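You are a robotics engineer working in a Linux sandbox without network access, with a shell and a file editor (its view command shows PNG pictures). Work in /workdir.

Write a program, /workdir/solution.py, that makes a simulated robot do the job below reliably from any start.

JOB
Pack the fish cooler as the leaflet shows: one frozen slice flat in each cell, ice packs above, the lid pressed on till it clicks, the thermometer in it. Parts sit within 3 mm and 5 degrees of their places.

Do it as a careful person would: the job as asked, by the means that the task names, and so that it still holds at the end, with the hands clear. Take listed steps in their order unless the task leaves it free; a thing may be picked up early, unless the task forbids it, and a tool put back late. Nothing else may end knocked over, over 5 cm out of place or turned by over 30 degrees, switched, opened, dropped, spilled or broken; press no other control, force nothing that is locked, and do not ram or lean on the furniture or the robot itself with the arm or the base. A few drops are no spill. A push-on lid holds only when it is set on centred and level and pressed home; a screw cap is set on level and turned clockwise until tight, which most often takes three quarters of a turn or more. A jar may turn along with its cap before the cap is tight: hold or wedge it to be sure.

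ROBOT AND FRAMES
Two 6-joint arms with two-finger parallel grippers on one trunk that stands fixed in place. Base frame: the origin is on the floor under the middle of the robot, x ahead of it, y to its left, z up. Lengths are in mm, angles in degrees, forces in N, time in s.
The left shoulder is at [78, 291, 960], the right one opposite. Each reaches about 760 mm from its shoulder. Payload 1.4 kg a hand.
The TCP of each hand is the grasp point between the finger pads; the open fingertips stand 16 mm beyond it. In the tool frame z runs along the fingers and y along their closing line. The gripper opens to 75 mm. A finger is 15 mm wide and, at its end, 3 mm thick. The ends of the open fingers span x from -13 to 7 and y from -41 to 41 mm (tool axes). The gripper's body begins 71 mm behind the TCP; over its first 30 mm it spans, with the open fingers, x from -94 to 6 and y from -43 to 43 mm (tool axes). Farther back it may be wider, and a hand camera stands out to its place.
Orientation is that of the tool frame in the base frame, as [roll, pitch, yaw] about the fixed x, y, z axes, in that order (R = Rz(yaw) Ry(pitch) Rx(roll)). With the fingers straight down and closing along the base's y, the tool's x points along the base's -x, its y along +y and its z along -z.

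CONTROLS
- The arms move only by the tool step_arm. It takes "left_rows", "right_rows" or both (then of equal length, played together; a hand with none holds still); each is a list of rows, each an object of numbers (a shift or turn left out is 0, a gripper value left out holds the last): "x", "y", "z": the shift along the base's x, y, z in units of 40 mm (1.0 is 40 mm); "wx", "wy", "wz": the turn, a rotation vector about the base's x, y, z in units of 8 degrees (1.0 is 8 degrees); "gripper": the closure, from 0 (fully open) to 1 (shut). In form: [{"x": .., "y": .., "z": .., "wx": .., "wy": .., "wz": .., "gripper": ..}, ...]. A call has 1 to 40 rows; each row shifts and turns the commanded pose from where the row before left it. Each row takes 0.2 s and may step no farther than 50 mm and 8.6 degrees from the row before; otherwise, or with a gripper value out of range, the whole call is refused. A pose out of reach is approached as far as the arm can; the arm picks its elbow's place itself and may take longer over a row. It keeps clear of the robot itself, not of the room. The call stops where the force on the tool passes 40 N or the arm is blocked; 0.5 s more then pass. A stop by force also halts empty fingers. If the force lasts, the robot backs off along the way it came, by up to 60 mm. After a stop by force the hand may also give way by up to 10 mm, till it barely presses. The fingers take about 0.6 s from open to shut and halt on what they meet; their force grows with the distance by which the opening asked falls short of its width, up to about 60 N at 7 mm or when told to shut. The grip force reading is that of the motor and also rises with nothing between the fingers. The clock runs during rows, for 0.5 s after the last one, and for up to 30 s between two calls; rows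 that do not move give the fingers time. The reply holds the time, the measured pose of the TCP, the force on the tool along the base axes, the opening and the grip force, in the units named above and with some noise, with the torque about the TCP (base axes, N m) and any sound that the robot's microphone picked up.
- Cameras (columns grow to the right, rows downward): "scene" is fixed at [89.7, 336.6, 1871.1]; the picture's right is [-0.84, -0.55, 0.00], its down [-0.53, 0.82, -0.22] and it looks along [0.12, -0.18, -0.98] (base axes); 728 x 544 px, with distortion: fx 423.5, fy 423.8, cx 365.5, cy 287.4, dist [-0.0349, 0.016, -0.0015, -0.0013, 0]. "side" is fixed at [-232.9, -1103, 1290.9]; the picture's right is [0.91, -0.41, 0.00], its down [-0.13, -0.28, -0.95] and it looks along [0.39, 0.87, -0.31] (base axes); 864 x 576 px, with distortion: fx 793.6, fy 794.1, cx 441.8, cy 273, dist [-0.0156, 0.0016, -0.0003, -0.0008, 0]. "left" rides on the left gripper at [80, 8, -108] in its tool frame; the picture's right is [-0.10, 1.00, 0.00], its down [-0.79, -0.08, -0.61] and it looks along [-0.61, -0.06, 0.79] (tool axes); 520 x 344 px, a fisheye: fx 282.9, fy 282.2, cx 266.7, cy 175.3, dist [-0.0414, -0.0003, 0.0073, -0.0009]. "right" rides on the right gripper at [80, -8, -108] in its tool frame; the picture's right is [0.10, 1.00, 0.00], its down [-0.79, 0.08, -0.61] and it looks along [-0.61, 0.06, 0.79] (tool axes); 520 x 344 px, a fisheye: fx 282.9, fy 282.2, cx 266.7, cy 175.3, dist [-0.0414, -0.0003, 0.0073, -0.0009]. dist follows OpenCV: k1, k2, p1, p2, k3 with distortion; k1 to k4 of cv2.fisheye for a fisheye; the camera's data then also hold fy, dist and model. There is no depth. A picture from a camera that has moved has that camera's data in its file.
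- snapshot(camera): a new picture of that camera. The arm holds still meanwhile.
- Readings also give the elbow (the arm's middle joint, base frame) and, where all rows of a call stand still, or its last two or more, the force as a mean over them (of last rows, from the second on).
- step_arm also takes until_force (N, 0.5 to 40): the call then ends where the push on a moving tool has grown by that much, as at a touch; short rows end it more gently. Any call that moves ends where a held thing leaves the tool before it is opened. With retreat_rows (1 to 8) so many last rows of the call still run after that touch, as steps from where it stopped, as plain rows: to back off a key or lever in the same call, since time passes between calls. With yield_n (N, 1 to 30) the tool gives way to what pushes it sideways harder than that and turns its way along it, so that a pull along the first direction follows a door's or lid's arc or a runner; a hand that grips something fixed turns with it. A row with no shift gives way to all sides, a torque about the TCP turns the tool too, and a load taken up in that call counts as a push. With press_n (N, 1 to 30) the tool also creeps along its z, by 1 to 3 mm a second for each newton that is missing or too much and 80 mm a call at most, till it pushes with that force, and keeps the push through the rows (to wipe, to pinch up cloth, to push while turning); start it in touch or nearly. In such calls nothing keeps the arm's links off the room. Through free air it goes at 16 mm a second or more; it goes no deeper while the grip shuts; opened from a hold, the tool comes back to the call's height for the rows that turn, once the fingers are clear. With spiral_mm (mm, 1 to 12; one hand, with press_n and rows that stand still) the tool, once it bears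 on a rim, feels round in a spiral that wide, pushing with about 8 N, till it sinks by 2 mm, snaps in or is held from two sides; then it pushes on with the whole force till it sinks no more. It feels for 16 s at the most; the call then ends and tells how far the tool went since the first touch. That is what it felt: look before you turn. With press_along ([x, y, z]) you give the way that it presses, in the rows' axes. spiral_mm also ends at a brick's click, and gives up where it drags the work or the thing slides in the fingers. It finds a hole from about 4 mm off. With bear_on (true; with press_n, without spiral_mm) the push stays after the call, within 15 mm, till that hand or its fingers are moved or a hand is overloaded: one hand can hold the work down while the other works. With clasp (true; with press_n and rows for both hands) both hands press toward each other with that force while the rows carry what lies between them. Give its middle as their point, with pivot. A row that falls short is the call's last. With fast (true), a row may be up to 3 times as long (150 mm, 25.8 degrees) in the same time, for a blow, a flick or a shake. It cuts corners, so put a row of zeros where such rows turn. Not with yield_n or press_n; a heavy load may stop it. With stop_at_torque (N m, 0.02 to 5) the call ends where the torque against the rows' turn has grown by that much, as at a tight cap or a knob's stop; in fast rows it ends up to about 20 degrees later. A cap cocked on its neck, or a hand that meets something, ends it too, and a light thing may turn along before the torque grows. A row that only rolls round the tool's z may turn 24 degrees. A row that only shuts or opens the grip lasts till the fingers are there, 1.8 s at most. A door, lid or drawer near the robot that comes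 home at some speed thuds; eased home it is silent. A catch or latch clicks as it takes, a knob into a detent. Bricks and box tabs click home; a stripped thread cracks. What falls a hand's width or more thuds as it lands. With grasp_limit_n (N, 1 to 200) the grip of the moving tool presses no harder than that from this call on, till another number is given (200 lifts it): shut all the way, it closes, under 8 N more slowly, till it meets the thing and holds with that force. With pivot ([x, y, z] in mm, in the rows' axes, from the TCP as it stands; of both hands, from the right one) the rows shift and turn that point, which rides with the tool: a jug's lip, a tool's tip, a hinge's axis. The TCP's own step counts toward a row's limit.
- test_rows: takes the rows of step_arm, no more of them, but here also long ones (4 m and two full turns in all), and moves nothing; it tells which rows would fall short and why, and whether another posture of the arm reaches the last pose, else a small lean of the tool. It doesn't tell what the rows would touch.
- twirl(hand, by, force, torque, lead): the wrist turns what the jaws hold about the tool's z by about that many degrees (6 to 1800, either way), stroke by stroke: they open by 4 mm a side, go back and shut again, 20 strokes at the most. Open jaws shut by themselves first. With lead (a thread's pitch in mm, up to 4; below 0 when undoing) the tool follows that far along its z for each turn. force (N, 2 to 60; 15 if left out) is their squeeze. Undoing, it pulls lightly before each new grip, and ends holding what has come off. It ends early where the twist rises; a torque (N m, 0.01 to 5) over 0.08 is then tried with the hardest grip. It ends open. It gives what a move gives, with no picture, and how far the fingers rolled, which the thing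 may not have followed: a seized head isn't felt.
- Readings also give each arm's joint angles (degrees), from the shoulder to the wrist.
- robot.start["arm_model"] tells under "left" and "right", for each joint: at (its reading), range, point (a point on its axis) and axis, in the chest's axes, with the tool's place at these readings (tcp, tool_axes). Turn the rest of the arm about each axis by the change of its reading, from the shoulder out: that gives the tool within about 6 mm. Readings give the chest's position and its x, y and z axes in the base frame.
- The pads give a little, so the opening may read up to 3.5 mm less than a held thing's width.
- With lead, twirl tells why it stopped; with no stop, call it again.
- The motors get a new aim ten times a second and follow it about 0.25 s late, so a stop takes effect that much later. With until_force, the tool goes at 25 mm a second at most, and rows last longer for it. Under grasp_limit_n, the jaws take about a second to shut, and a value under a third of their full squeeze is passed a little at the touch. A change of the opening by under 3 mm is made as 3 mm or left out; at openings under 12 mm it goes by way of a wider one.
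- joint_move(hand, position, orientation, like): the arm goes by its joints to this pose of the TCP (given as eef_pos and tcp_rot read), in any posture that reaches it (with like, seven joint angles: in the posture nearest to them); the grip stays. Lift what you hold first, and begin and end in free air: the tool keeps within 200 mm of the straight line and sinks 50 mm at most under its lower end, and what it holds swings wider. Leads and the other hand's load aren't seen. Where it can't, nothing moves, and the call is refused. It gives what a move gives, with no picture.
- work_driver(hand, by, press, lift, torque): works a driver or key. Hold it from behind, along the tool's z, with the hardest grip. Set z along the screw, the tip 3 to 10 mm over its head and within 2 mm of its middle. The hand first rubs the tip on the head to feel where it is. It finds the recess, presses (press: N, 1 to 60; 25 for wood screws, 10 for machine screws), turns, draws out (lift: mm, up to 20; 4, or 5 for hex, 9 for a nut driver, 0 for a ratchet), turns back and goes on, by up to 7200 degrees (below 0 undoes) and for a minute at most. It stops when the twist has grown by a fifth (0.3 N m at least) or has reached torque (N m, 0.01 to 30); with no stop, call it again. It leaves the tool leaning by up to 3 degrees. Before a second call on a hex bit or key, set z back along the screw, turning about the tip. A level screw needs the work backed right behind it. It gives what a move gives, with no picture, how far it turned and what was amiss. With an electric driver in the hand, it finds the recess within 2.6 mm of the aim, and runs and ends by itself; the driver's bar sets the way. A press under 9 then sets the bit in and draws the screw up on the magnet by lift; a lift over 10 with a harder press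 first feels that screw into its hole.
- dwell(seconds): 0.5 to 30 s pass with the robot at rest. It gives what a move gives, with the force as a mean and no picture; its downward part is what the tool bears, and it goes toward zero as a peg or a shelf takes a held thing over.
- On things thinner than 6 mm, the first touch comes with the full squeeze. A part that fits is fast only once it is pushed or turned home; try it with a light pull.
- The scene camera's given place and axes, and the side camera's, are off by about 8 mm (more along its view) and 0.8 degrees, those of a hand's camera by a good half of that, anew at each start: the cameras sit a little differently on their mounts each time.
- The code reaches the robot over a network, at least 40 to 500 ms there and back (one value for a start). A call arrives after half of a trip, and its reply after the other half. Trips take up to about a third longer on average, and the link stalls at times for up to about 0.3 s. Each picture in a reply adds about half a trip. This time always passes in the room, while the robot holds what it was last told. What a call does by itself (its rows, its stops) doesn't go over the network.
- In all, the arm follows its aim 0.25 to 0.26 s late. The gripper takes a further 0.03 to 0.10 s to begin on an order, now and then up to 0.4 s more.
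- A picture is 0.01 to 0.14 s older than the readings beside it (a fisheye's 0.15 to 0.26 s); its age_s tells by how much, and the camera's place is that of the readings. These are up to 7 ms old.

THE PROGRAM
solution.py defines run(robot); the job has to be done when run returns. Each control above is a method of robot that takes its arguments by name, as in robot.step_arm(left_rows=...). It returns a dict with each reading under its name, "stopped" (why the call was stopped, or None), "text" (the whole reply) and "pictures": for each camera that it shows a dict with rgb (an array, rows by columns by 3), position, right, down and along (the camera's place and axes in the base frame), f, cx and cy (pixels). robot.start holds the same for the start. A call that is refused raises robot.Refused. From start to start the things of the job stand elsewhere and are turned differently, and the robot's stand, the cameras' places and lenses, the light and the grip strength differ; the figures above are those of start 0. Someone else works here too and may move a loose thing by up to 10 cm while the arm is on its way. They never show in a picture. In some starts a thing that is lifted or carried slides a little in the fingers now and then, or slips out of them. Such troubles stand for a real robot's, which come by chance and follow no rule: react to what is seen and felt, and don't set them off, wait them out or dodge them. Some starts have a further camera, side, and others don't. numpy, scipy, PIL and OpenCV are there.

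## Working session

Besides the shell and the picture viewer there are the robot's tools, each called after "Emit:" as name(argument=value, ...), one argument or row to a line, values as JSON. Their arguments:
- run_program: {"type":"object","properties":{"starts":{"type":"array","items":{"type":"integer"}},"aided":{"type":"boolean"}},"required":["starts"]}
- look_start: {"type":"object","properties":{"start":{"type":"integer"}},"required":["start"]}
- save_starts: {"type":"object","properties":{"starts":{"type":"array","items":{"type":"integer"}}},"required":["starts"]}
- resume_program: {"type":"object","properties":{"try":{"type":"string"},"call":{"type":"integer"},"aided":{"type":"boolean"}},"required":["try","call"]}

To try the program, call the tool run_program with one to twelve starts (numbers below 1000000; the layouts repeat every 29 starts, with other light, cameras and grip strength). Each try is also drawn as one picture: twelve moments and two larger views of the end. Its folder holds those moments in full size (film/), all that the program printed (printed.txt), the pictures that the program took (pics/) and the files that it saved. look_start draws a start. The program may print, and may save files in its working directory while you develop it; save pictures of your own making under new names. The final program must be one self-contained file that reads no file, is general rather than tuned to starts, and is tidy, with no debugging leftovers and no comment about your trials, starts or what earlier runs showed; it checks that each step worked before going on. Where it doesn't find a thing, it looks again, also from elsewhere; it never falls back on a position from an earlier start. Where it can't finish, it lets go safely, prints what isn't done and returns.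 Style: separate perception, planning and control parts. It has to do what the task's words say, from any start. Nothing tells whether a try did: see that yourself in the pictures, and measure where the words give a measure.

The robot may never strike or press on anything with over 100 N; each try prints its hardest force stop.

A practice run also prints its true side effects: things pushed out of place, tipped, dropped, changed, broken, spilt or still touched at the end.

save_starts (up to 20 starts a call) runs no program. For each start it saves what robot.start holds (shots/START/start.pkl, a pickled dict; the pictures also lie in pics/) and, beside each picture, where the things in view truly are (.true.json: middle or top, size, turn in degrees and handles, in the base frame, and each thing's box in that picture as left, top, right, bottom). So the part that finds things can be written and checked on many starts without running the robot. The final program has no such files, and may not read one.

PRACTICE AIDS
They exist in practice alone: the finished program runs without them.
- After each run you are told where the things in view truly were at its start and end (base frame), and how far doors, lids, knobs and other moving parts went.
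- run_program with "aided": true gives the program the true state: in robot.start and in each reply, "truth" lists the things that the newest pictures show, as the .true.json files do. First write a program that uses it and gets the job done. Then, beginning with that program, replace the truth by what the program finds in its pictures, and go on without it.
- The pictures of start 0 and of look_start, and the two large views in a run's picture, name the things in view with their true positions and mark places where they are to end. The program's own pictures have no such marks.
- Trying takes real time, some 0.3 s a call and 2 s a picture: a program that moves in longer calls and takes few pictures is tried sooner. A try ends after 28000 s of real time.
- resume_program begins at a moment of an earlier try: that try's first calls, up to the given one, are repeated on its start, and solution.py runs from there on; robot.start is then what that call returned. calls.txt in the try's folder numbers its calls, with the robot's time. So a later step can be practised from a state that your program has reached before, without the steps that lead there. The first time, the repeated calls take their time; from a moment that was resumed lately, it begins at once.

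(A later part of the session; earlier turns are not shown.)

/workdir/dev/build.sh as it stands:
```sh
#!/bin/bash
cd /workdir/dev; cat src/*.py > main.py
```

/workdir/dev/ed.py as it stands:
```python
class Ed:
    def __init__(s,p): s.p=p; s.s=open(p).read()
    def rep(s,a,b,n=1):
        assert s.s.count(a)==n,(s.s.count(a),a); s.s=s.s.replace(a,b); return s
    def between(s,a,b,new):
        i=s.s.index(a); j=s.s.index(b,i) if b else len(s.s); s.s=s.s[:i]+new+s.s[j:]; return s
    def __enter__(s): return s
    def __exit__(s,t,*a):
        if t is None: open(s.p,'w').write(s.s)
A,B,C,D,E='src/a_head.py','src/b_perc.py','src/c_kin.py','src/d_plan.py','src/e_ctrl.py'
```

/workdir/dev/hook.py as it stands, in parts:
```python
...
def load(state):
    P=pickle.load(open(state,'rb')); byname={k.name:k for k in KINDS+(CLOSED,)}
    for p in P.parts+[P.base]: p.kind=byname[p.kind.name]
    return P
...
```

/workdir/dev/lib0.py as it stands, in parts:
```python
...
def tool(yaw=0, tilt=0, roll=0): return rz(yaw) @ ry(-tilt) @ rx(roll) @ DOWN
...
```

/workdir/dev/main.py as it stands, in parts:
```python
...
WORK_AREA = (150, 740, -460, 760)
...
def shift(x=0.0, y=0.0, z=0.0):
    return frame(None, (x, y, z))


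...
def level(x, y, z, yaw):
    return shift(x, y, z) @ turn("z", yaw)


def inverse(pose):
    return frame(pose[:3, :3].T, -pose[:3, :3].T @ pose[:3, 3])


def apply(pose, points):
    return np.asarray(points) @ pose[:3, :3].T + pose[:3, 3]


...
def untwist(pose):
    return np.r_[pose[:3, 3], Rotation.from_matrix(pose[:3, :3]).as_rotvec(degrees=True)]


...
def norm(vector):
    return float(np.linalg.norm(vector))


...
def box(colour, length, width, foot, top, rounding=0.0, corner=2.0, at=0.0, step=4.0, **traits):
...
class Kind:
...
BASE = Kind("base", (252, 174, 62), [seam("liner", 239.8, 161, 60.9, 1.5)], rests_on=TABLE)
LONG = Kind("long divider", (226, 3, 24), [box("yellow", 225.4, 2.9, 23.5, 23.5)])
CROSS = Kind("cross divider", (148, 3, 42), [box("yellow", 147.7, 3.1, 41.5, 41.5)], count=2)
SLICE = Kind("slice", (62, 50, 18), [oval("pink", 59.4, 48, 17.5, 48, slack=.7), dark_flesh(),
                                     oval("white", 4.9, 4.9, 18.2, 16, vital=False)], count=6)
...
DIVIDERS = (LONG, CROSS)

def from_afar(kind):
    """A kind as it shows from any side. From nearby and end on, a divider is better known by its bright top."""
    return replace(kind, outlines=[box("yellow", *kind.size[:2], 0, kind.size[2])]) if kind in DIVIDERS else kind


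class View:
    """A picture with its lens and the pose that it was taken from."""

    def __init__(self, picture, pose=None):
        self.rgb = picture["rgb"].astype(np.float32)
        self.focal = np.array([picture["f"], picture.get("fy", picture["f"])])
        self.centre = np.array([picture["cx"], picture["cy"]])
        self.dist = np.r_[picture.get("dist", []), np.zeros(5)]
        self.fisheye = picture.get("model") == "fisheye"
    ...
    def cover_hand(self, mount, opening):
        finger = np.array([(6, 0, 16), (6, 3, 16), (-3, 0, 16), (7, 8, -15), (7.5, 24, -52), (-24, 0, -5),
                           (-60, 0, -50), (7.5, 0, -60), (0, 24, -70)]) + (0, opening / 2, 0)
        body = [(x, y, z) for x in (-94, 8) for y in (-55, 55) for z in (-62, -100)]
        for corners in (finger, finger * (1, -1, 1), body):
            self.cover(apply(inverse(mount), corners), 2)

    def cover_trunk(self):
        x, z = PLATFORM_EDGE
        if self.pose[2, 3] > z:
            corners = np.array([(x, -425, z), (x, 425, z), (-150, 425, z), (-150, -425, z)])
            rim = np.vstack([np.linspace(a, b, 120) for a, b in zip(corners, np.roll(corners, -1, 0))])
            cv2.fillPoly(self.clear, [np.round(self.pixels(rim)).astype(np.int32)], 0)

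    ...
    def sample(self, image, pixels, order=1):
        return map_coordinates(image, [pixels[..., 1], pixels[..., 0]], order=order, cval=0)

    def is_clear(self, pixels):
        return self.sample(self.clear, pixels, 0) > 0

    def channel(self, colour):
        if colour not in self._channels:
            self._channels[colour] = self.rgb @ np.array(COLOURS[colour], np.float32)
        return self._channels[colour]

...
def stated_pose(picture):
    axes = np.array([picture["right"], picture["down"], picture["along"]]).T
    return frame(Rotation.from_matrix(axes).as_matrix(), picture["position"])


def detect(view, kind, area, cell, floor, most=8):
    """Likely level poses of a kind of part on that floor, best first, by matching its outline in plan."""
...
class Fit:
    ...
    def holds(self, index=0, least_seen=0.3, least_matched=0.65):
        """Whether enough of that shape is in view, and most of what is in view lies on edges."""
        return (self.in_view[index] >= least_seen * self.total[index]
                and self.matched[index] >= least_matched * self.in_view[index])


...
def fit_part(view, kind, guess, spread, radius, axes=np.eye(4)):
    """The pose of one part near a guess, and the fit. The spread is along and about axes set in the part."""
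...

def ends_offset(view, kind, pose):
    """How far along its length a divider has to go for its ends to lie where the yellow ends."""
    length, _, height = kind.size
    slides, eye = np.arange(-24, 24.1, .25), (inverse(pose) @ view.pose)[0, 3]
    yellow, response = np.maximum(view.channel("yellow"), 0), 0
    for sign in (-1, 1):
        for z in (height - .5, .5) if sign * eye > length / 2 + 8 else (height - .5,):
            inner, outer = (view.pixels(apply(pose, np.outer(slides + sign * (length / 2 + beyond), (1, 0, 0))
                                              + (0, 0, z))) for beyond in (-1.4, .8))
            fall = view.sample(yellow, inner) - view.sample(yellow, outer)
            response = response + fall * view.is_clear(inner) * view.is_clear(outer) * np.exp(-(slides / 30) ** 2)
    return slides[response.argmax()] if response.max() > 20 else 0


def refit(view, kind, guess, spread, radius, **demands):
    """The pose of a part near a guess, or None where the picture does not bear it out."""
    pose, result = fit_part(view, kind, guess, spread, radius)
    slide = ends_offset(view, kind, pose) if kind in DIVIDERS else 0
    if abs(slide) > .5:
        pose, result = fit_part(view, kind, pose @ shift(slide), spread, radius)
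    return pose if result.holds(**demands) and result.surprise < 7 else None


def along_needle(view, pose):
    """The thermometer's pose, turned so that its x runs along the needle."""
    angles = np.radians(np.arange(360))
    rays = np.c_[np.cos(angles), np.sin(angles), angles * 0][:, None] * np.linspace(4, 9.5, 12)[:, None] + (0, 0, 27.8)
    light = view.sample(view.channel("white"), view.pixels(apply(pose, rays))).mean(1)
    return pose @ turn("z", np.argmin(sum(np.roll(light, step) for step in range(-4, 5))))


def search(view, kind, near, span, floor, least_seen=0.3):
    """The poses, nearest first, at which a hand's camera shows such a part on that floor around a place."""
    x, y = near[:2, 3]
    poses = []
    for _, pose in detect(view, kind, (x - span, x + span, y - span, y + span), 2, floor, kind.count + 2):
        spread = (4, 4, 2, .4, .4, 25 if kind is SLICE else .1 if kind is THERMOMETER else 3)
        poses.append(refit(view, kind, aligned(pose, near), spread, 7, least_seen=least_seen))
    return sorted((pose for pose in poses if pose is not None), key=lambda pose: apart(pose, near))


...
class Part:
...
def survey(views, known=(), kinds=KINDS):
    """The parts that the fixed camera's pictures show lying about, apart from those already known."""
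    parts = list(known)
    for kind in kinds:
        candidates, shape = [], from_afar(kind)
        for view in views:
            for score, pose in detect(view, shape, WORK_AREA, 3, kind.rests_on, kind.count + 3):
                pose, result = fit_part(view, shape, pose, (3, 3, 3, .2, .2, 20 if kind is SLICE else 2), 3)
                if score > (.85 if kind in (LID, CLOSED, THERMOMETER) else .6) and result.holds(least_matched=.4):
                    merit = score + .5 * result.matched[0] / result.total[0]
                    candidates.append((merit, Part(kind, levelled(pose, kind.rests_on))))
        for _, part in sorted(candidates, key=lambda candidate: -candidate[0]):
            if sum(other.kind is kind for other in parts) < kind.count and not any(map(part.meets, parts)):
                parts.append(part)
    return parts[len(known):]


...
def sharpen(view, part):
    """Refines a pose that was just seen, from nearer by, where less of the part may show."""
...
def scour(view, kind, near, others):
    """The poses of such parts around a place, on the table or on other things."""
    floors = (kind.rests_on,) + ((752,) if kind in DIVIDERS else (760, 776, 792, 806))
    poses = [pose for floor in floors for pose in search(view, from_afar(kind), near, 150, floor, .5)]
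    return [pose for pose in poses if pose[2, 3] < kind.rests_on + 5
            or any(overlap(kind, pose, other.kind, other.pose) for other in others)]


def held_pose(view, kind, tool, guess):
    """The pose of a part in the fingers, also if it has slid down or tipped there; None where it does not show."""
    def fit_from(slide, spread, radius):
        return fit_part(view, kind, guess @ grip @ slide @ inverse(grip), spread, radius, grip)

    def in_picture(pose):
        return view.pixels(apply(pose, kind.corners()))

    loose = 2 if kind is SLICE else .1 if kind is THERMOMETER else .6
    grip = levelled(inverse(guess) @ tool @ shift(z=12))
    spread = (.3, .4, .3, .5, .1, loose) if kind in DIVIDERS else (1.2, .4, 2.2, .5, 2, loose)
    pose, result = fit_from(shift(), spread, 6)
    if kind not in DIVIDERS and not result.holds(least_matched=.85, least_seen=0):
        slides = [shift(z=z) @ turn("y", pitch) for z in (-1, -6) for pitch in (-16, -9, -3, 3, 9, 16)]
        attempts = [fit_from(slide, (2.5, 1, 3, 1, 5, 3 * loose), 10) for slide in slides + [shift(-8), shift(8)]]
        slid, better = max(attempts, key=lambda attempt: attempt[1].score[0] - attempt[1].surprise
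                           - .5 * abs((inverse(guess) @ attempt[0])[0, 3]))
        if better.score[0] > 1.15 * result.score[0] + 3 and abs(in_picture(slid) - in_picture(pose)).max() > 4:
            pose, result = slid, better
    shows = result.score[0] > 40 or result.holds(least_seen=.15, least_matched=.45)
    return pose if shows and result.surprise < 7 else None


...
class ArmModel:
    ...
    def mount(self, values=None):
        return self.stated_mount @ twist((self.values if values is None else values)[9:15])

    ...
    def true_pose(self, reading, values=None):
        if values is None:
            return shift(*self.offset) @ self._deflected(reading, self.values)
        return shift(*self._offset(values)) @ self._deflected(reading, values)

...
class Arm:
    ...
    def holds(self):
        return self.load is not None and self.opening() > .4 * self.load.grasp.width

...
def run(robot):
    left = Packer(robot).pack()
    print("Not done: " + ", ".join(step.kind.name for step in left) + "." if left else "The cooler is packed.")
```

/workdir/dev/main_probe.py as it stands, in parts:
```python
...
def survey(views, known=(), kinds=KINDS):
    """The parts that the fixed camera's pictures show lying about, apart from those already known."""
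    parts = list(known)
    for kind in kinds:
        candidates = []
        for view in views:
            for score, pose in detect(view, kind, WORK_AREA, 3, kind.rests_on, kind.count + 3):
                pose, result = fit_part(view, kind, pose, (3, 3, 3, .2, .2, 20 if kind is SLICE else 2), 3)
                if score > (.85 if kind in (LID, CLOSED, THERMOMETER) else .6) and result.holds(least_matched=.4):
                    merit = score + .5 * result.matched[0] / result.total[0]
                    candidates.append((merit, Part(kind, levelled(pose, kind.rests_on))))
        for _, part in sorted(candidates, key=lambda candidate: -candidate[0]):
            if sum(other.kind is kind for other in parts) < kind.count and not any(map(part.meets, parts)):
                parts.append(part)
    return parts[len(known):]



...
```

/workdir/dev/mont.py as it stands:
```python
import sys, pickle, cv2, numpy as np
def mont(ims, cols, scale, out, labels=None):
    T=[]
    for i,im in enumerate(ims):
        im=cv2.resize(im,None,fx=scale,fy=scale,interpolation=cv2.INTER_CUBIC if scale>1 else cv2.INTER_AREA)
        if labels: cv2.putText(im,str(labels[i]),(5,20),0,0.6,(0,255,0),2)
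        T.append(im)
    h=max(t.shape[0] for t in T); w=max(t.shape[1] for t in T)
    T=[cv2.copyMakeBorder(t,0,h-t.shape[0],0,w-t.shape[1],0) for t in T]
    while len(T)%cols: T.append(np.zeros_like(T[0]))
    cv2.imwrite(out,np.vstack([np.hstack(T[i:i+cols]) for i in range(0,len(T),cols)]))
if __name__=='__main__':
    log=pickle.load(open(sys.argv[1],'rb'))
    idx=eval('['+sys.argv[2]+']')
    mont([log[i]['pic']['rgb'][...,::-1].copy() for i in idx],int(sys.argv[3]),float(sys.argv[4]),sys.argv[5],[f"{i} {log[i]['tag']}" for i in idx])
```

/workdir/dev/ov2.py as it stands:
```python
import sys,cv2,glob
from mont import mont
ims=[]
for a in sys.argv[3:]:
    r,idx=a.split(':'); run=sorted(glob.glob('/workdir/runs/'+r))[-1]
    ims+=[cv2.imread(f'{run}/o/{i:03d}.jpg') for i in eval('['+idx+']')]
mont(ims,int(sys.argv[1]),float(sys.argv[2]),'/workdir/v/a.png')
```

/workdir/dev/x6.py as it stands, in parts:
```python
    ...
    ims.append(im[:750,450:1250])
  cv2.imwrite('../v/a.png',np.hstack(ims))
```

View /workdir/v/a.png

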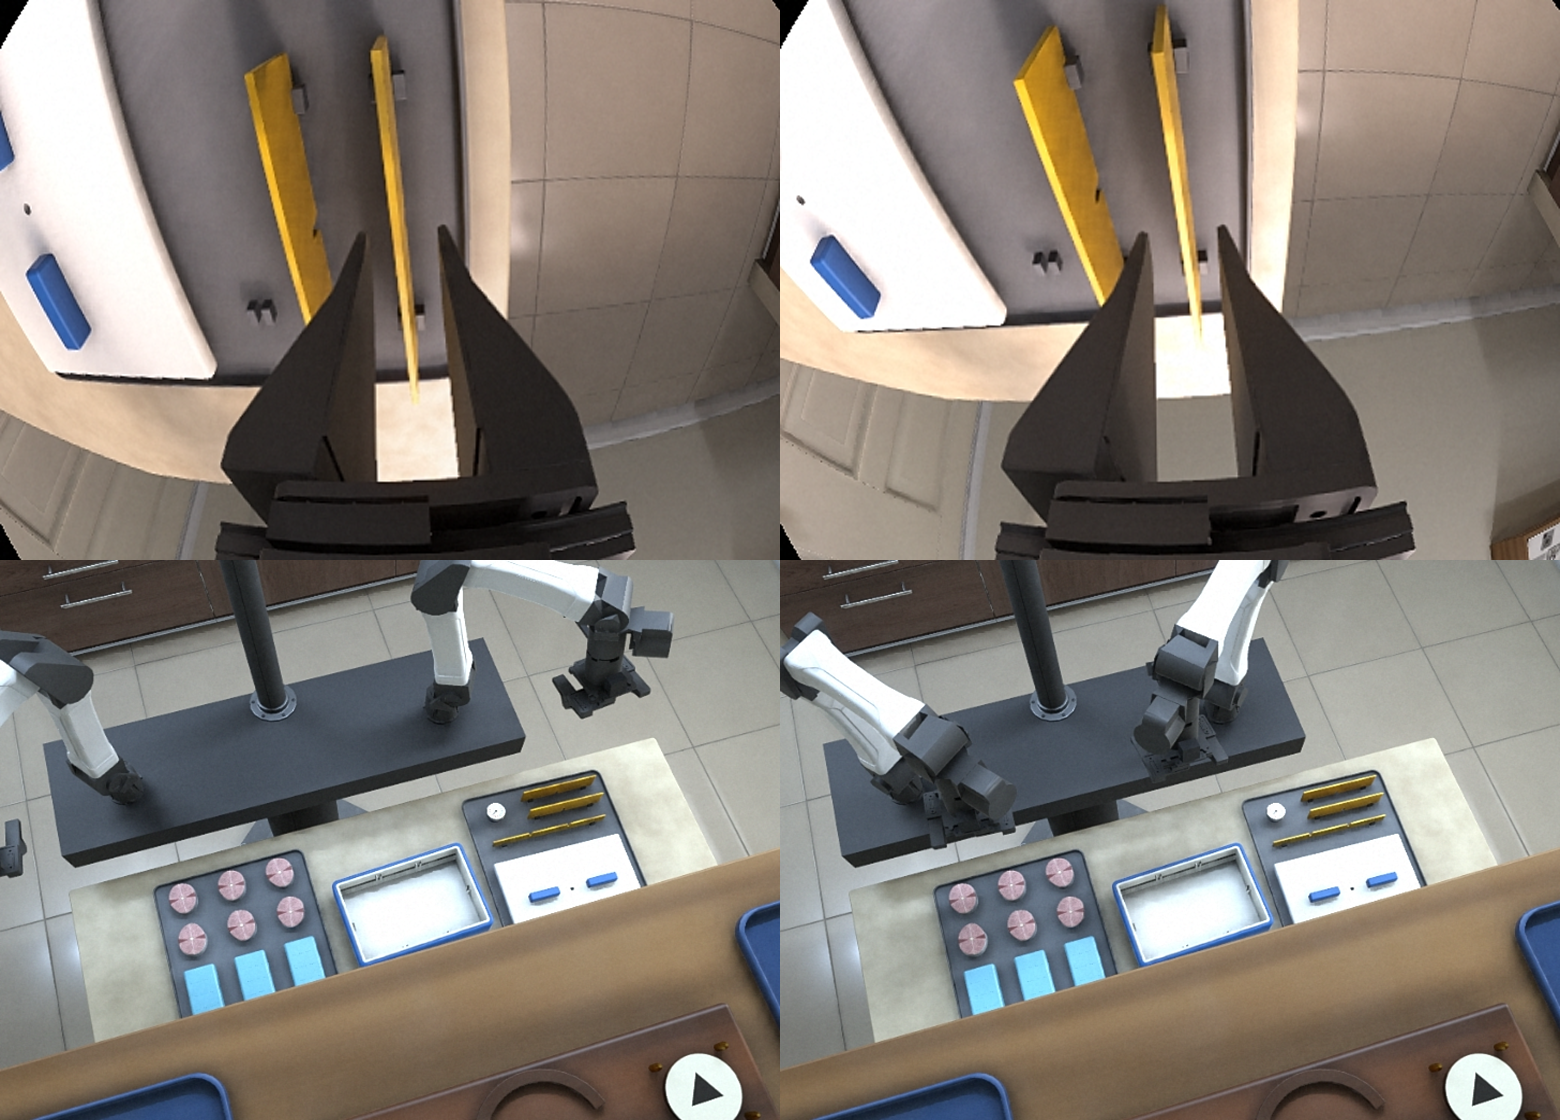

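```bash
cd /workdir/dev; python3 ov2.py 3 0.7 025_start70:27,31,33,34,35,42 025_start69:23,24,25
```

```text
(no output)
```

View /workdir/v/a.png

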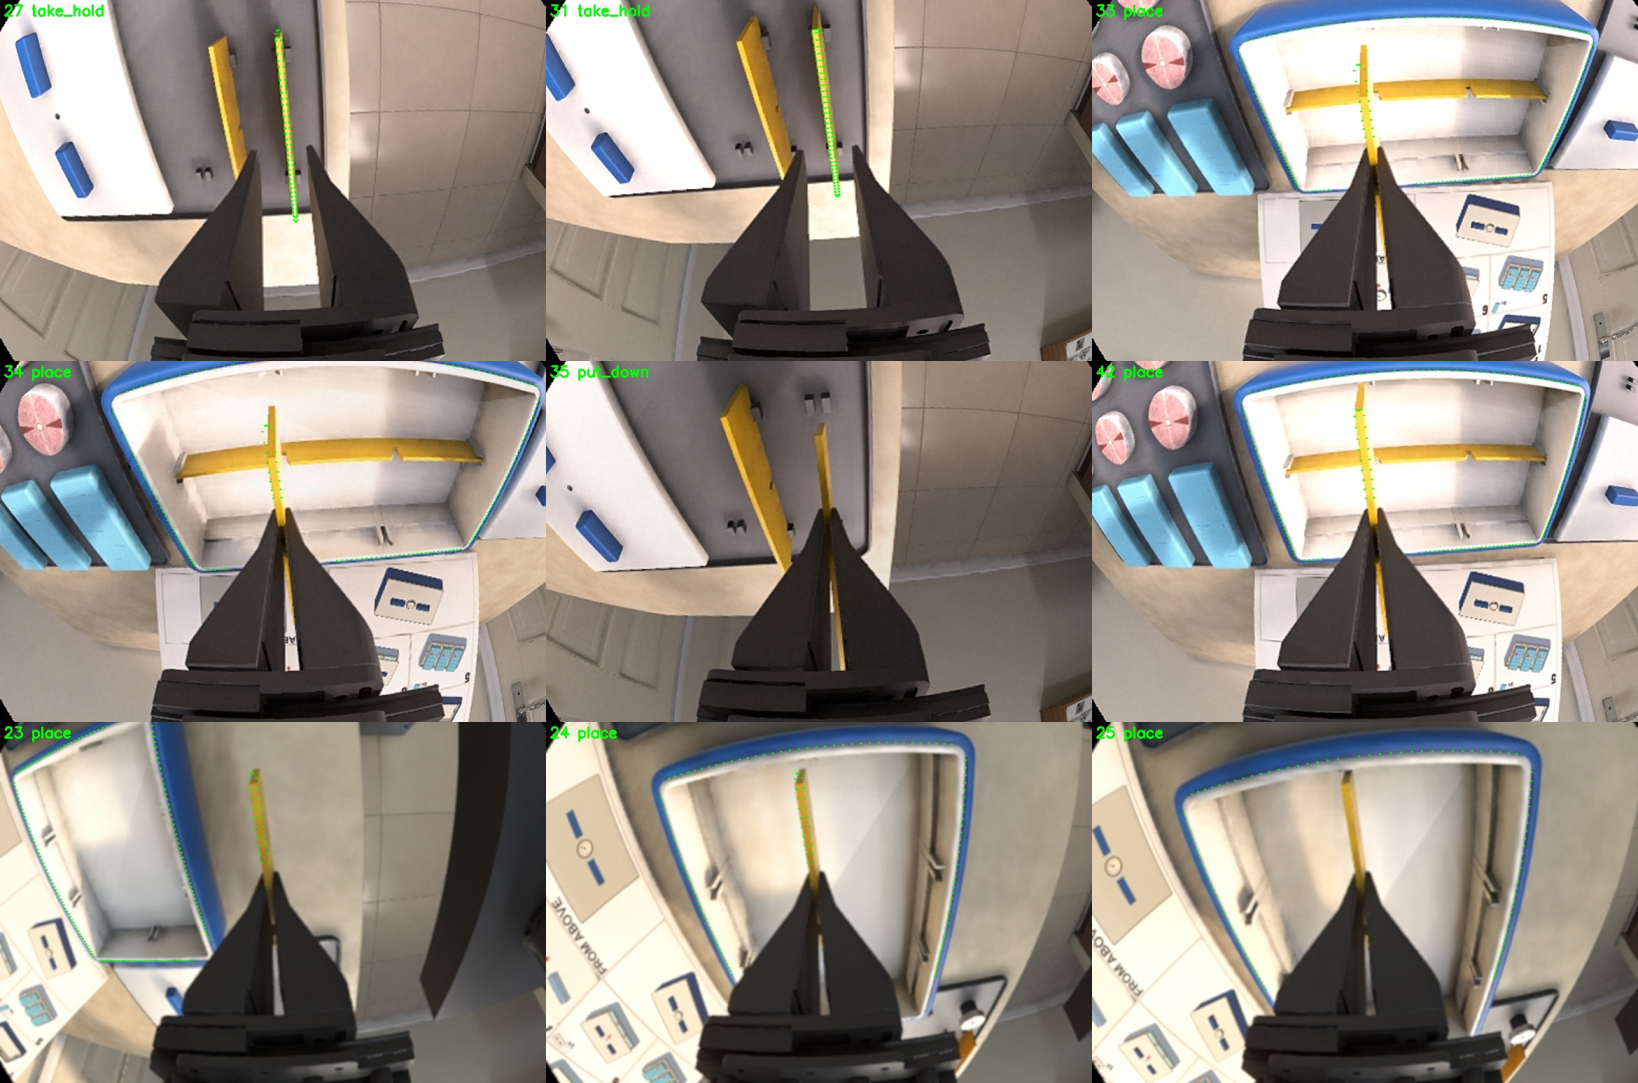

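```bash
cd /workdir/dev; export OMP_NUM_THREADS=1 OPENBLAS_NUM_THREADS=1; cat > reg_div.py <<'EOF'
"""replays the divider fits of logged runs: python3 reg_div.py [-v]"""
import sys,glob,re,pickle,os
from multiprocessing import Pool
from main import *
import main
np.set_printoptions(precision=1,suppress=True,linewidth=220)
def mkview(d):
    m=d['model']; pic=d['pic']; tool=m.true_pose(stated_pose(pic)@inverse(m.stated_mount))
    v=View(pic,tool@m.mount()); v.cover_hand(m.mount(),d['reply'][m.hand+'_grip_width']); return v,tool
def job(run):
    out=[]; part=None; first=True; res=[]
    for l in open(run+'/log.txt'):
        m=re.search(r'MOVE (\w+) divider .*?\((\S+) (\S+) (\S+) y(\S+) ',l)
        if m: kind=LONG if m[1]=='long' else CROSS; part=Part(kind,level(*map(float,m.groups()[1:]))); first=True; out.append('\n  '+m[1]); continue
        if 'MOVE' in l: part=None
        m=re.search(r'PIC (\d+) left (take_hold|place|examine)',l)
        if not m or part is None: continue
        d=pickle.load(open(f'{run}/raw/{int(m[1]):03d}.pkl','rb')); v,tool=mkview(d)
        if m[2]=='take_hold':
            v.cover_trunk(); old=part.pose
            if first: p=refit(v,part.kind,part.pose,(4,4,1.5,.35,.35,2),8,least_seen=.3)
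            else: p=part.pose if sharpen(v,part) else None
            if p is None: out.append(f'#{m[1]} NONE'); res.append(('none',))
            else:
                e=untwist(inverse(old)@p)[[0,1,2,5]]; part.pose=p; out.append(f'#{m[1]} {e}')
                if not first: res.append(('second',e))
            first=False
        elif m[2]=='place' and d['load'] and 'divider' in d['load'][0]:
            g=tool@d['load'][1]; p=held_pose(v,part.kind,tool,g)
            if p is None: out.append(f'H{m[1]} NONE'); res.append(('hnone',))
            else: e=untwist(inverse(g)@p)[[0,1,2,5]]; out.append(f'H{m[1]} {e[[0,1,3]]}'); res.append(('held',e))
    return run[8:]+' '.join(out),res
if __name__=='__main__':
    runs=[r for r in sorted(glob.glob('../runs/0*_start*')) if r[8:11] in('017','018','019') or r[8:11]>='024']
    runs=[r for r in runs if os.path.exists(r+'/raw/030.pkl') and r[8:] not in('019_start13','019_start2','019_start9','019_start6')]
    R=[]
    with Pool(2) as p:
        for o,res in p.imap(job,runs):
            R+=res
            if '-v' in sys.argv or 'NONE' in o or any(len(r)>1 and abs(r[1][0])>2.5 for r in res): print(o)
    for k in('none','hnone'): print(k,sum(r[0]==k for r in R))
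    for k in('second','held'):
        E=np.array([r[1] for r in R if r[0]==k]); print(k,len(E),'median',np.median(E,0).round(2).tolist(),'mad',(1.48*np.median(abs(E-np.median(E,0)),0)).round(2).tolist(),'max',abs(E).max(0))
EOF
python3 reg_div.py 2>&1 | cut -c1-220 | tail -50
```

```text
  long #23 [ 6.9  1.2 -0.8 -0.3] #24 [-1.2 -1.6  0.1  0.1] H25 [ 0.  -0.1  0. ] H26 [-0.  -0.1  0.1] H27 [-0. -0. -0.] 
  cross #29 [9.4 5.2 0.2 0.5] #30 [ 0.5 -0.6  0.4  0.1] H31 [-0.   0.1 -0.1] H32 [-0.2  0.  -0. ] 
  cross #34 NONE #35 NONE H36 [-0.   0.  -0.2] H37 [0.  0.1 0.1] H38 [ 0.   0.  -0.1] H39 [0.1 0.  0. ]
019_start21
  long #21 [1.4 2.  0.2 0.1] #22 [ 0.1 -0.7  0.1  0. ] H23 [-0.  -0.1 -0.1] H24 [0.1 0.1 0.2] H25 [-0.  -0.1 -0.2] H26 [-0.   0.  -0.3] H27 [ 0.  -0.1 -0.1] H28 [-0.1 -0.1 -0. ] H29 [-0.   0.1  0. ] H30 [ 0.  -0.1 -0. ] 
  long #36 [ 8.1 -3.1  0.1 -1.5] 
  long #37 [0.6 0.5 0.1 0. ] #38 [2.6 1.1 0.5 0.3] H39 [-0.   0.   0.1] H40 [0.1 0.  0.2] H41 [-0. -0.  0.] 
  cross #43 [ 0.7 -0.7  0.1  1.3] #44 [0.9 0.  0.2 0.2] H45 [ 0.  -0.1 -0.1] H46 [-0.1 -0.  -0. ] 
  cross #48 [ 4.  -0.5  0.6  1.2] #49 [-1.1  0.1 -0.1  0.2] H50 [0.  0.  0.1] H51 [-0. -0. -0.] H52 [-0.  0. -0.]
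019_start26
  long #23 [ 1.5 -7.6 -0.2  0.3] #24 [-0.4 -1.   0.1  0.1] H25 [-0.   0.   0.1] H26 [-0.1  0.1 -0.1] H27 [ 0.1 -0.   0. ] 
  cross #34 NONE 
  cross #35 [2.2 2.6 0.5 0.2] #36 [-0.  -1.   0.5  0.1] H37 [ 0.1 -0.1 -0.1] H38 [-0.  0.  0.] 
  cross #40 NONE 
  cross #46 [1.1 2.1 0.4 0.9] #47 [-0.6  0.7  1.   0.2] H48 [-0.  -0.   0.1] H49 [-0. -0.  0.]
019_start3
  long #25 [-1.2 -1.1  0.3  0.2] #26 [1.8 0.3 0.2 0.4] H27 [-0.   0.  -0.1] H28 [-0.   0.1  0.1] H29 [0.  0.1 0.1] 
  cross #32 [-6.8 -8.1  0.1 -0.1] #33 [11.1 -0.4  0.4  0.1] H34 [ 0.  0. -0.] H35 [-0.1 -0.  -0. ] 
  cross #37 NONE 
  cross #38 [ 0.4 -0.3  0.4 -0.2] #39 [-0.1 -0.4  0.5  0. ] H40 [ 0.  -0.  -0.1] H41 [ 0.  0. -0.]
025_start62
  long #21 [-4.8  0.4 -0.9 -0.2] #22 [-4.2 -1.7  0.2 -0.2] H23 [ 0.  -0.1 -0.1] H24 [-0.  -0.1 -0.1] H25 [ 0.  -0.1 -0.1] 
  cross #27 [-9.7 -1.   0.2 -0.4] #28 [ 0.3 -1.1  0.3 -0.1] H29 [-0.   0.1 -0.1] H30 [ 0. -0. -0.] 
  cross #32 [-8.5  0.2  0.2 -0.4] #33 [ 0.3 -0.2  0.1 -0.1] H34 [-0.  -0.   0.1] H35 [-0.   0.1  0. ]
025_start68
  long #21 [ 2.4 -1.8  0.3 -0.3] #22 [-6.7 -1.   0.2 -0.2] H23 [-0.1  0.2  0.1] H24 [-0.1  0.   0. ] H25 [-0.1  0.   0. ] 
  cross #28 [-5.7 -3.3 -0.3 -0.3] #29 [ 0.7 -0.1  0.1  0. ] H30 [-0.  -0.2  0.1] H31 [-0.  0. -0.] 
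  cross #33 [-5.5 -1.8  0.  -0.5] #34 [-0.5 -1.2  0.1 -0.3] H35 [ 0.1 -0.2  0.1] H36 [ 0.1  0.1 -0. ]
025_start69
  long #21 [ 5.5  0.5  0.2 -0.2] #22 [-0.6 -0.7  0.1  0.4] H23 [0.  0.2 0.2] H24 [-0.   0.1  0. ] H25 [-0.   0.1  0.1] 
  cross #28 NONE 
  cross #30 NONE 
  cross #32 NONE 
  cross #34 NONE 
  cross #36 NONE 
  cross #38 NONE 
  cross #39 NONE 
  cross #41 NONE
025_start70
  long #21 [5.1 1.9 0.3 0.2] #22 [ 1.4 -0.5  0.2  0.3] H23 [-0.1 -0.  -0.1] H24 [-0.1  0.   0. ] H25 [-0.1 -0.  -0. ] 
  cross #27 [7.5 3.2 0.4 0. ] #28 NONE 
  cross #29 NONE 
  cross #31 NONE #32 NONE H33 [-0. -0.  0.] H34 [ 0. -0. -0.] 
  cross #36 NONE 
  cross #40 [ 5.9  1.9  0.6 -0.3] #41 [1.9 0.7 1.2 0.2] H42 [-0.1 -0.  -0.1] H43 [ 0.  -0.1 -0.1] 
  cross #45 NONE
none 19
hnone 0
second 77 median [0.28, -0.52, 0.13, 0.04] mad [0.79, 0.66, 0.1, 0.14] max [11.1  1.9  1.2  0.4]
held 179 median [-0.0, 0.01, -0.0, -0.02] mad [0.03, 0.06, 0.01, 0.07] max [0.2 0.2 0.1 0.4]
```

```bash
cd /workdir/dev; python3 ov2.py 3 0.7 025_start68:21,22,23 025_start62:21,22,23 019_start3:32,33,34; grep -A2 -E "PIC (32|33) " ../runs/019_start3/log.txt | cut -c1-150
```

```text
[107/223s] PIC 32 left take_hold
[107/223s]    ends -6.75
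[107/223s]    refit cross divider m57/78/78 s0.9 (385.4 528.9 744.1 y88.4 l0.0) d[-6.8 -8.1  0.1  0.  -0.  -0.1]
--
[112/228s] PIC 33 left take_hold
[112/228s]    ends 12.25
[112/228s]    refit cross divider m57/78/78 s0.4 (386.1 540.0 744.5 y88.4 l0.1) d[11.1 -0.4  0.4  0.  -0.1  0.1]
```

View /workdir/v/a.png

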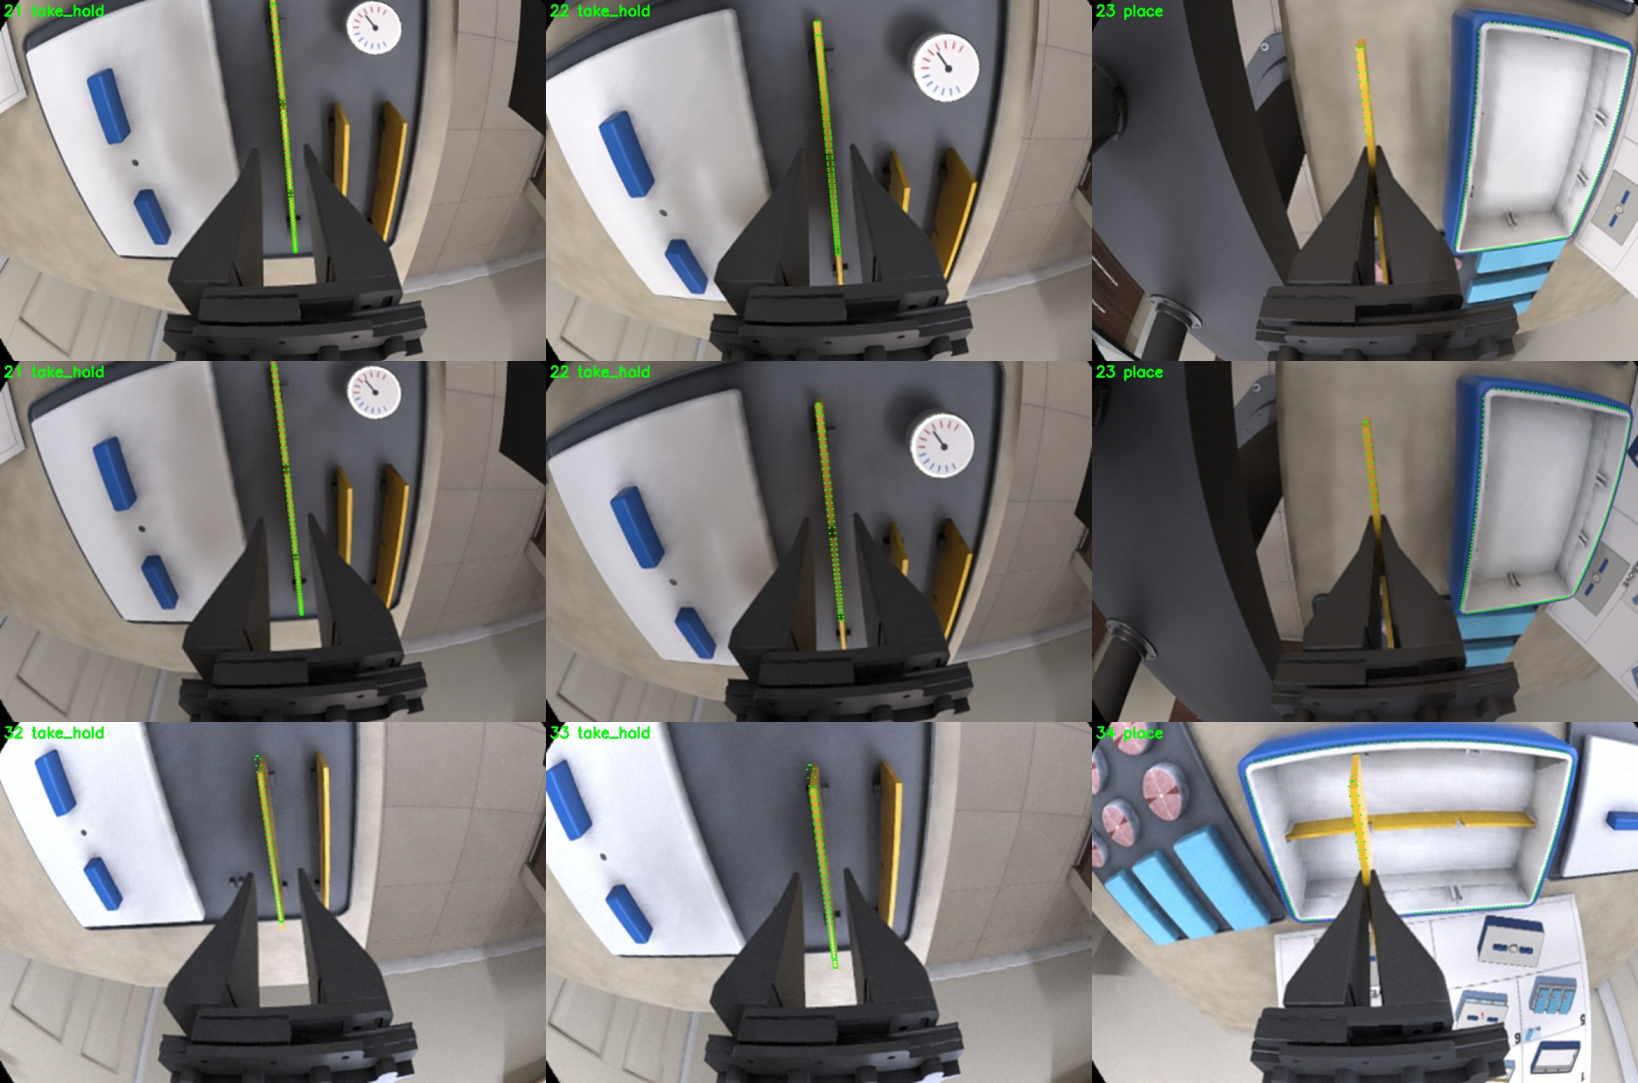

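```bash
cd /workdir/dev; export OMP_NUM_THREADS=1 OPENBLAS_NUM_THREADS=1; python3 - <<'EOF'
from ed import *
with Ed(B) as e:
    e.rep('''LONG = Kind("long divider", (226, 3, 24), [box("yellow", 225.4, 2.9, 23.5, 23.5)])
CROSS = Kind("cross divider", (148, 3, 42), [box("yellow", 147.7, 3.1, 41.5, 41.5)], count=2)
''','''LONG = Kind("long divider", (226, 3, 24), [box("yellow", 225.4, 2.9, 0, 23.5)])
CROSS = Kind("cross divider", (148, 3, 42), [box("yellow", 147.7, 3.1, 0, 41.5)], count=2)
''')
    e.between('def from_afar(kind):','class View:','''def top_lit(kind):
    """A divider as it shows where its sides lie in shade."""
    outline = kind.outlines[0]
    on_side = abs(outline.tangent[:, :1]) > .5
    return replace(kind, outlines=[replace(outline, foot=np.where(on_side, outline.top, outline.foot))])


''')
    e.between('def ends_offset(','def along_needle(','''def ends_offset(view, kind, pose):
    """How far along its length a divider has to go for its ends to lie where the yellow ends."""
    length, _, height = kind.size
    slides, eye = np.arange(-24, 24.1, .25), (inverse(pose) @ view.pose)[0, 3]
    yellow, response = np.clip(view.channel("yellow") / (view.channel("white") + 30), 0, .5), 0
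    for sign in (-1, 1):
        z = 0 if sign * eye > length / 2 else height - .5
        probes = np.array([[(sign * (length / 2 + beyond), aside, z) for aside in (-1, 0, 1)]
                           for beyond in (-3, -1.8, -.8, .4, 1.4, 2.6)])
        pixels = view.pixels(apply(pose, probes + np.outer(slides, (1, 0, 0))[:, None, None]))
        colour = view.sample(yellow, pixels).max(2)
        detail = np.minimum(np.linalg.norm(pixels[:, 0, 1] - pixels[:, -1, 1], axis=1) / 8, 1)
        fall = colour[:, :3].mean(1) - colour[:, 3:].mean(1)
        response = response + fall * detail * view.is_clear(pixels).all((1, 2)) * np.exp(-(slides / 30) ** 2)
    return slides[response.argmax()] if response.max() > .12 else 0


def fit_divider(view, kind, guess, spread, radius, axes=np.eye(4)):
    """Like fit_part, for a divider with lit or shaded sides, which only its ends pin down lengthwise."""
    def better_fit(guess, spread, radius):
        fits = [fit_part(view, shape, guess, spread, radius, axes) for shape in (kind, top_lit(kind))]
        return fits[int(fits[1][1].matched[0] > 1.1 * fits[0][1].matched[0])]

    pose, result = better_fit(guess, (.1, *spread[1:]), radius)
    slide = ends_offset(view, kind, pose)
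    return better_fit(pose @ shift(slide), (.5, *spread[1:]), 3) if slide and result.surprise < 7 else (pose, result)


def refit(view, kind, guess, spread, radius, **demands):
    """The pose of a part near a guess, or None where the picture does not bear it out."""
    pose, result = (fit_divider if kind in DIVIDERS else fit_part)(view, kind, guess, spread, radius)
    return pose if result.holds(**demands) and result.surprise < 7 else None


''')
    e.rep("candidates, shape = [], from_afar(kind)","candidates = []")
    e.rep("detect(view, shape, WORK_AREA","detect(view, kind, WORK_AREA")
    e.rep("fit_part(view, shape, pose, (3, 3, 3","fit_part(view, kind, pose, (3, 3, 3")
    e.rep("search(view, from_afar(kind), near","search(view, kind, near")
    e.rep('''    spread = (.3, .4, .3, .5, .1, loose) if kind in DIVIDERS else (1.2, .4, 2.2, .5, 2, loose)
    pose, result = fit_from(shift(), spread, 6)
    if kind not in DIVIDERS and not result.holds(least_matched=.85, least_seen=0):
''','''    if kind in DIVIDERS:
        pose, result = fit_divider(view, kind, guess, (.3, .4, .3, .5, .1, loose), 6, grip)
    else:
        pose, result = fit_from(shift(), (1.2, .4, 2.2, .5, 2, loose), 6)
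    if kind not in DIVIDERS and not result.holds(least_matched=.85, least_seen=0):
''')
EOF
./build.sh; python3 reg_div.py 2>&1 | cut -c1-220 | tail -64
```

```text
  cross #41 [ 1.8 -0.9  0.7  0.2] #42 [0.3 0.2 0.9 0.1] H43 [-0.5  0.1 -0. ] H44 [ 0.1  0.1 -0.1]
019_start21
  long #21 [2.7 1.9 0.1 0.1] #22 [-0.  -0.9 -0.6 -0.1] H23 [ 2.2 -0.5 -0.2] H24 [11.9 -0.1  0.3] H25 [10.6 -0.4 -0.3] H26 [10.2 -0.2 -0.2] H27 [11.4 -0.3  0. ] H28 [11.2 -0.3  0. ] H29 [11.2 -0.1  0.1] H30 [11.5 -0.3 -0.
  long #36 [10.  -3.4 -0.1 -1.5] 
  long #37 [2.6 0.2 0.3 0. ] #38 [2.6 1.1 0.3 0.2] H39 [ 2.9 -0.5  0. ] H40 [12.2  0.   0.3] H41 [6.4 0.  0. ] 
  cross #43 [ 1.4 -1.1  0.4  1.4] #44 [1.1 0.1 0.4 0.2] H45 [ 2.1 -0.1 -0. ] H46 [ 0.8 -0.  -0. ] 
  cross #48 [ 2.1 -1.2  0.3  1.2] #49 [1.3 0.3 0.2 0.2] H50 [-0.3  0.   0.1] H51 [ 0.9 -0.  -0. ] H52 [ 0.2 -0.  -0.1]
019_start26
  long #23 [-0.9 -7.6 -2.   0.3] #24 [ 1.7 -0.6 -0.1  0.1] H25 [-1.1  0.2  0.2] H26 [-0.5  0.1 -0.1] H27 [-1.5 -0.   0. ] 
  cross #34 NONE 
  cross #35 [3.3 2.1 0.7 0.2] #36 [ 0.  -0.7  0.6  0.1] H37 [ 1.2 -0.2 -0. ] H38 [ 1.2 -0.3 -0.1] 
  cross #40 NONE 
  cross #46 [-0.   2.4  1.   0.8] #47 [-0.8  0.8  0.5  0.3] H48 [-1.1  0.   0.1] H49 [-0.   0.   0.1]
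019_start3
  long #25 [ 0.3 -1.6  0.4  0.2] #26 [ 0.7  0.1 -0.4  0.3] H27 [ 2.1 -0.3 -0.2] H28 [1.2 0.3 0.2] H29 [3.7 0.  0. ] 
  cross #32 NONE #33 NONE H34 [-0.4  0.1  0. ] H35 [0.  0.1 0.1] 
  cross #37 NONE 
  cross #38 [ 1.  -0.6  1.2 -0.2] #39 [ 0.6 -0.  -0.5  0. ] H40 [1.9 0.3 0. ] H41 [ 1.3 -0.1 -0.1]
024_start21
  long #21 [1.2 2.6 1.2 0. ] #22 [-0.2 -0.6  1.1 -0.1] H23 [6.1 0.  0.3] H24 [6.3 0.1 0.4] H25 [9.6 0.  0.2] 
  cross #27 [ 0.2  1.8  1.5 -0.2] #28 [1.1 0.7 0.8 0.2] H29 [ 2.2 -0.1 -0.1] H30 [ 2.2 -0.1 -0.1] 
  cross #32 [ 1.4  3.7  0.8 -0.1] #33 [-0.  -0.7 -0.6 -0.2] H34 [ 1.4 -0.2 -0.1] H35 [ 1.3 -0.1  0.1]
024_start31
  long #21 [ 2.2 -0.9 -0.3 -0.2] #22 [ 1.4  0.1 -0.6  0.2] H23 [ 1.2 -0.3 -0.3] H24 [1.1 0.2 0.1] H25 [ 6.8 -0.2 -0.3] 
  cross #27 [ 3.   0.6  0.2 -0.2] #28 [-0.5 -0.7  0.3  0. ] H29 [ 2.6  0.4 -0.2] H30 [ 2.7 -0.1 -0.3] 
  cross #32 [ 3.3  0.4  0.3 -0.1] #33 [-0.  -0.6  0.3 -0.1] H34 [ 2.4  0.1 -0.2] H35 [ 2.3 -0.  -0.1]
024_start35
  long #24 [ 1.4 -0.4 -0.5 -0.1] #25 [-1.2 -1.  -0.6 -0.2] H26 [ 1.2 -0.2 -0.1] H27 [1.2 0.1 0.1] H28 [3.2 0.1 0.1] 
  cross #30 [ 1.  -0.5 -0.9 -0.4] #31 [1.  0.  0.6 0.1] H32 [1.3 0.3 0. ] H33 [ 1.3 -0.  -0.1] 
  cross #35 [ 0.6  0.3 -0.4 -0.7] #36 [0.3 0.1 0.4 0.1] H37 [-0.1  0.1 -0.1] H38 [0.2 0.1 0. ]
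025_start62
  long #21 [-0.   0.2  0.  -0.2] #22 [-8.  -1.9 -0.3 -0.2] H23 [ 3.2 -0.3 -0.1] H24 [ 3.2 -0.3 -0. ] H25 [ 5.  -0.3  0. ] 
  cross #27 [-7.7 -1.3  0.6 -0.4] #28 [-0.8 -1.1  1.  -0. ] H29 [ 2.2 -0.4 -0.2] H30 [ 2.  -0.5 -0.1] 
  cross #32 [-7.3  0.1  0.7 -0.3] #33 [-0.  -0.3  1.2 -0. ] H34 [ 1.8 -0.   0.1] H35 [ 1.2 -0.  -0. ]
025_start66
  long #21 [5.6 0.4 0.3 0. ] #22 [-1.7 -1.7  0.2 -0.4] H23 [-0.1  0.3  0.1] H24 [-0.   0.2  0.1] H25 [2.7 0.1 0. ] 
  cross #27 [ 6.   0.7  0.3 -0.1] #28 [ 0.4  0.4  1.1 -0.1] H29 [-1.2  0.4 -0.1] H30 [-1.   0.2  0.1] 
  cross #33 [ 6.1  0.6  0.6 -0.2] #34 [ 0.6  0.1  0.8 -0.1] H35 [-1.2  0.6  0. ] H36 [-1.2  0.3  0.1]
025_start68
  long #21 [ 0.  -2.   0.1 -0.3] #22 [-3.5 -1.   0.  -0.2] H23 [ 0.2 -0.1  0.2] H24 [0.5 0.1 0. ] H25 [0.8 0.1 0. ] 
  cross #28 [-3.5 -3.5  0.4 -0.2] #29 [-0.  -0.1 -0.5 -0. ] H30 [0.3 0.  0.1] H31 [-0.3  0.  -0.1] 
  cross #33 [-4.1 -2.2 -0.2 -0.5] #34 [-0.8 -1.3 -0.1 -0.3] H35 [1.  0.1 0.1] H36 [ 0.   0.  -0.1]
025_start69
  long #21 [ 6.1 -0.3 -0.  -0.1] #22 [-0.2 -1.1 -0.3 -0.3] H23 [2.9 0.1 0.2] H24 [ 3.  -0.1 -0. ] H25 [ 4.4 -0.1 -0.1] 
  cross #28 [ 6.6  0.4  0.2 -0.1] 
  cross #30 [-0.2 -0.   0.1  0.4] 
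  cross #32 [-0.3  0.7  3.   0.3] 
  cross #34 [-1.  -0.   0.4  0.4] 
  cross #36 [-1.   0.3  0.2  0.2] 
  cross #38 [-0.   0.7  0.1  0.4] 
  cross #39 [ 3.8  1.5  0.2 -0.2] 
  cross #41 [-1.4  0.3 -0.2  0.4]
025_start70
  long #21 [6.  1.4 0.3 0.2] #22 [ 0.8 -1.  -0.  -0.1] H23 [-0.  -0.2 -0.1] H24 [0.1 0.  0. ] H25 [-0. -0. -0.] 
  cross #27 [ 8.4  2.7  0.2 -0.1] #28 [-0.2 -1.   1.2 -0.2] 
  cross #29 [ 0.  -1.5  0.9 -0.4] 
  cross #31 [-0.6 -0.7  0.2 -0.1] #32 [-0.   0.7  0.   0.2] H33 [13.8 -0.  -0. ] H34 [13.9  0.   0.1] 
  cross #36 NONE 
  cross #40 [ 7.   1.6  0.1 -0.3] #41 [1.9 0.9 1.  0.1] H42 [ 0.8 -0.  -0.1] H43 [ 1.  -0.1 -0.1] 
  cross #45 NONE
none 7
hnone 0
second 79 median [-0.0, -0.43, 0.22, -0.01] mad [1.02, 0.8, 0.79, 0.18] max [8.  2.  1.7 0.4]
held 179 median [0.92, -0.02, 0.0, -0.02] mad [1.44, 0.22, 0.02, 0.11] max [13.9  0.6  0.1  0.6]
```

```bash
cd /workdir/dev; export OMP_NUM_THREADS=1 OPENBLAS_NUM_THREADS=1; cat > z4.py <<'EOF'
import sys,pickle
from reg_div import *
tiles=[]
for a in sys.argv[1:]:
    r,n=a.split(':'); d=pickle.load(open(f'../runs/{r}/raw/{int(n):03d}.pkl','rb')); v,tool=mkview(d)
    kind=LONG if 'long' in d['load'][0] else CROSS; pose=tool@d['load'][1]; L,_,H=kind.size
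    u=v.pixels(apply(pose,[(-L/2,0,H-.5),(-L/2,0,0)])); c=u.mean(0)
    S=6; M=np.array([[S,0,160-S*c[0]],[0,S,210-S*c[1]]]); im=cv2.warpAffine(d['pic']['rgb'][...,::-1].copy(),M,(320,420),flags=cv2.INTER_CUBIC)
    for p,col in zip(u,((0,255,0),(255,0,255))):
        q=(M@np.r_[p,1]).astype(int); cv2.line(im,(q[0]-70,q[1]),(q[0]-30,q[1]),col,1); cv2.line(im,(q[0]+70,q[1]),(q[0]+30,q[1]),col,1)
    cv2.putText(im,a,(3,15),0,.5,(0,0,255),1); tiles.append(im)
while len(tiles)%5: tiles.append(tiles[0]*0)
cv2.imwrite('../v/a.png',np.vstack([np.hstack(tiles[i:i+5]) for i in range(0,len(tiles),5)]))
EOF
python3 z4.py 019_start21:23 019_start21:24 024_start21:23 024_start21:24 024_start31:29 025_start62:24 025_start69:24 025_start66:29 025_start70:24 019_start26:26
```

```text
(no output)
```

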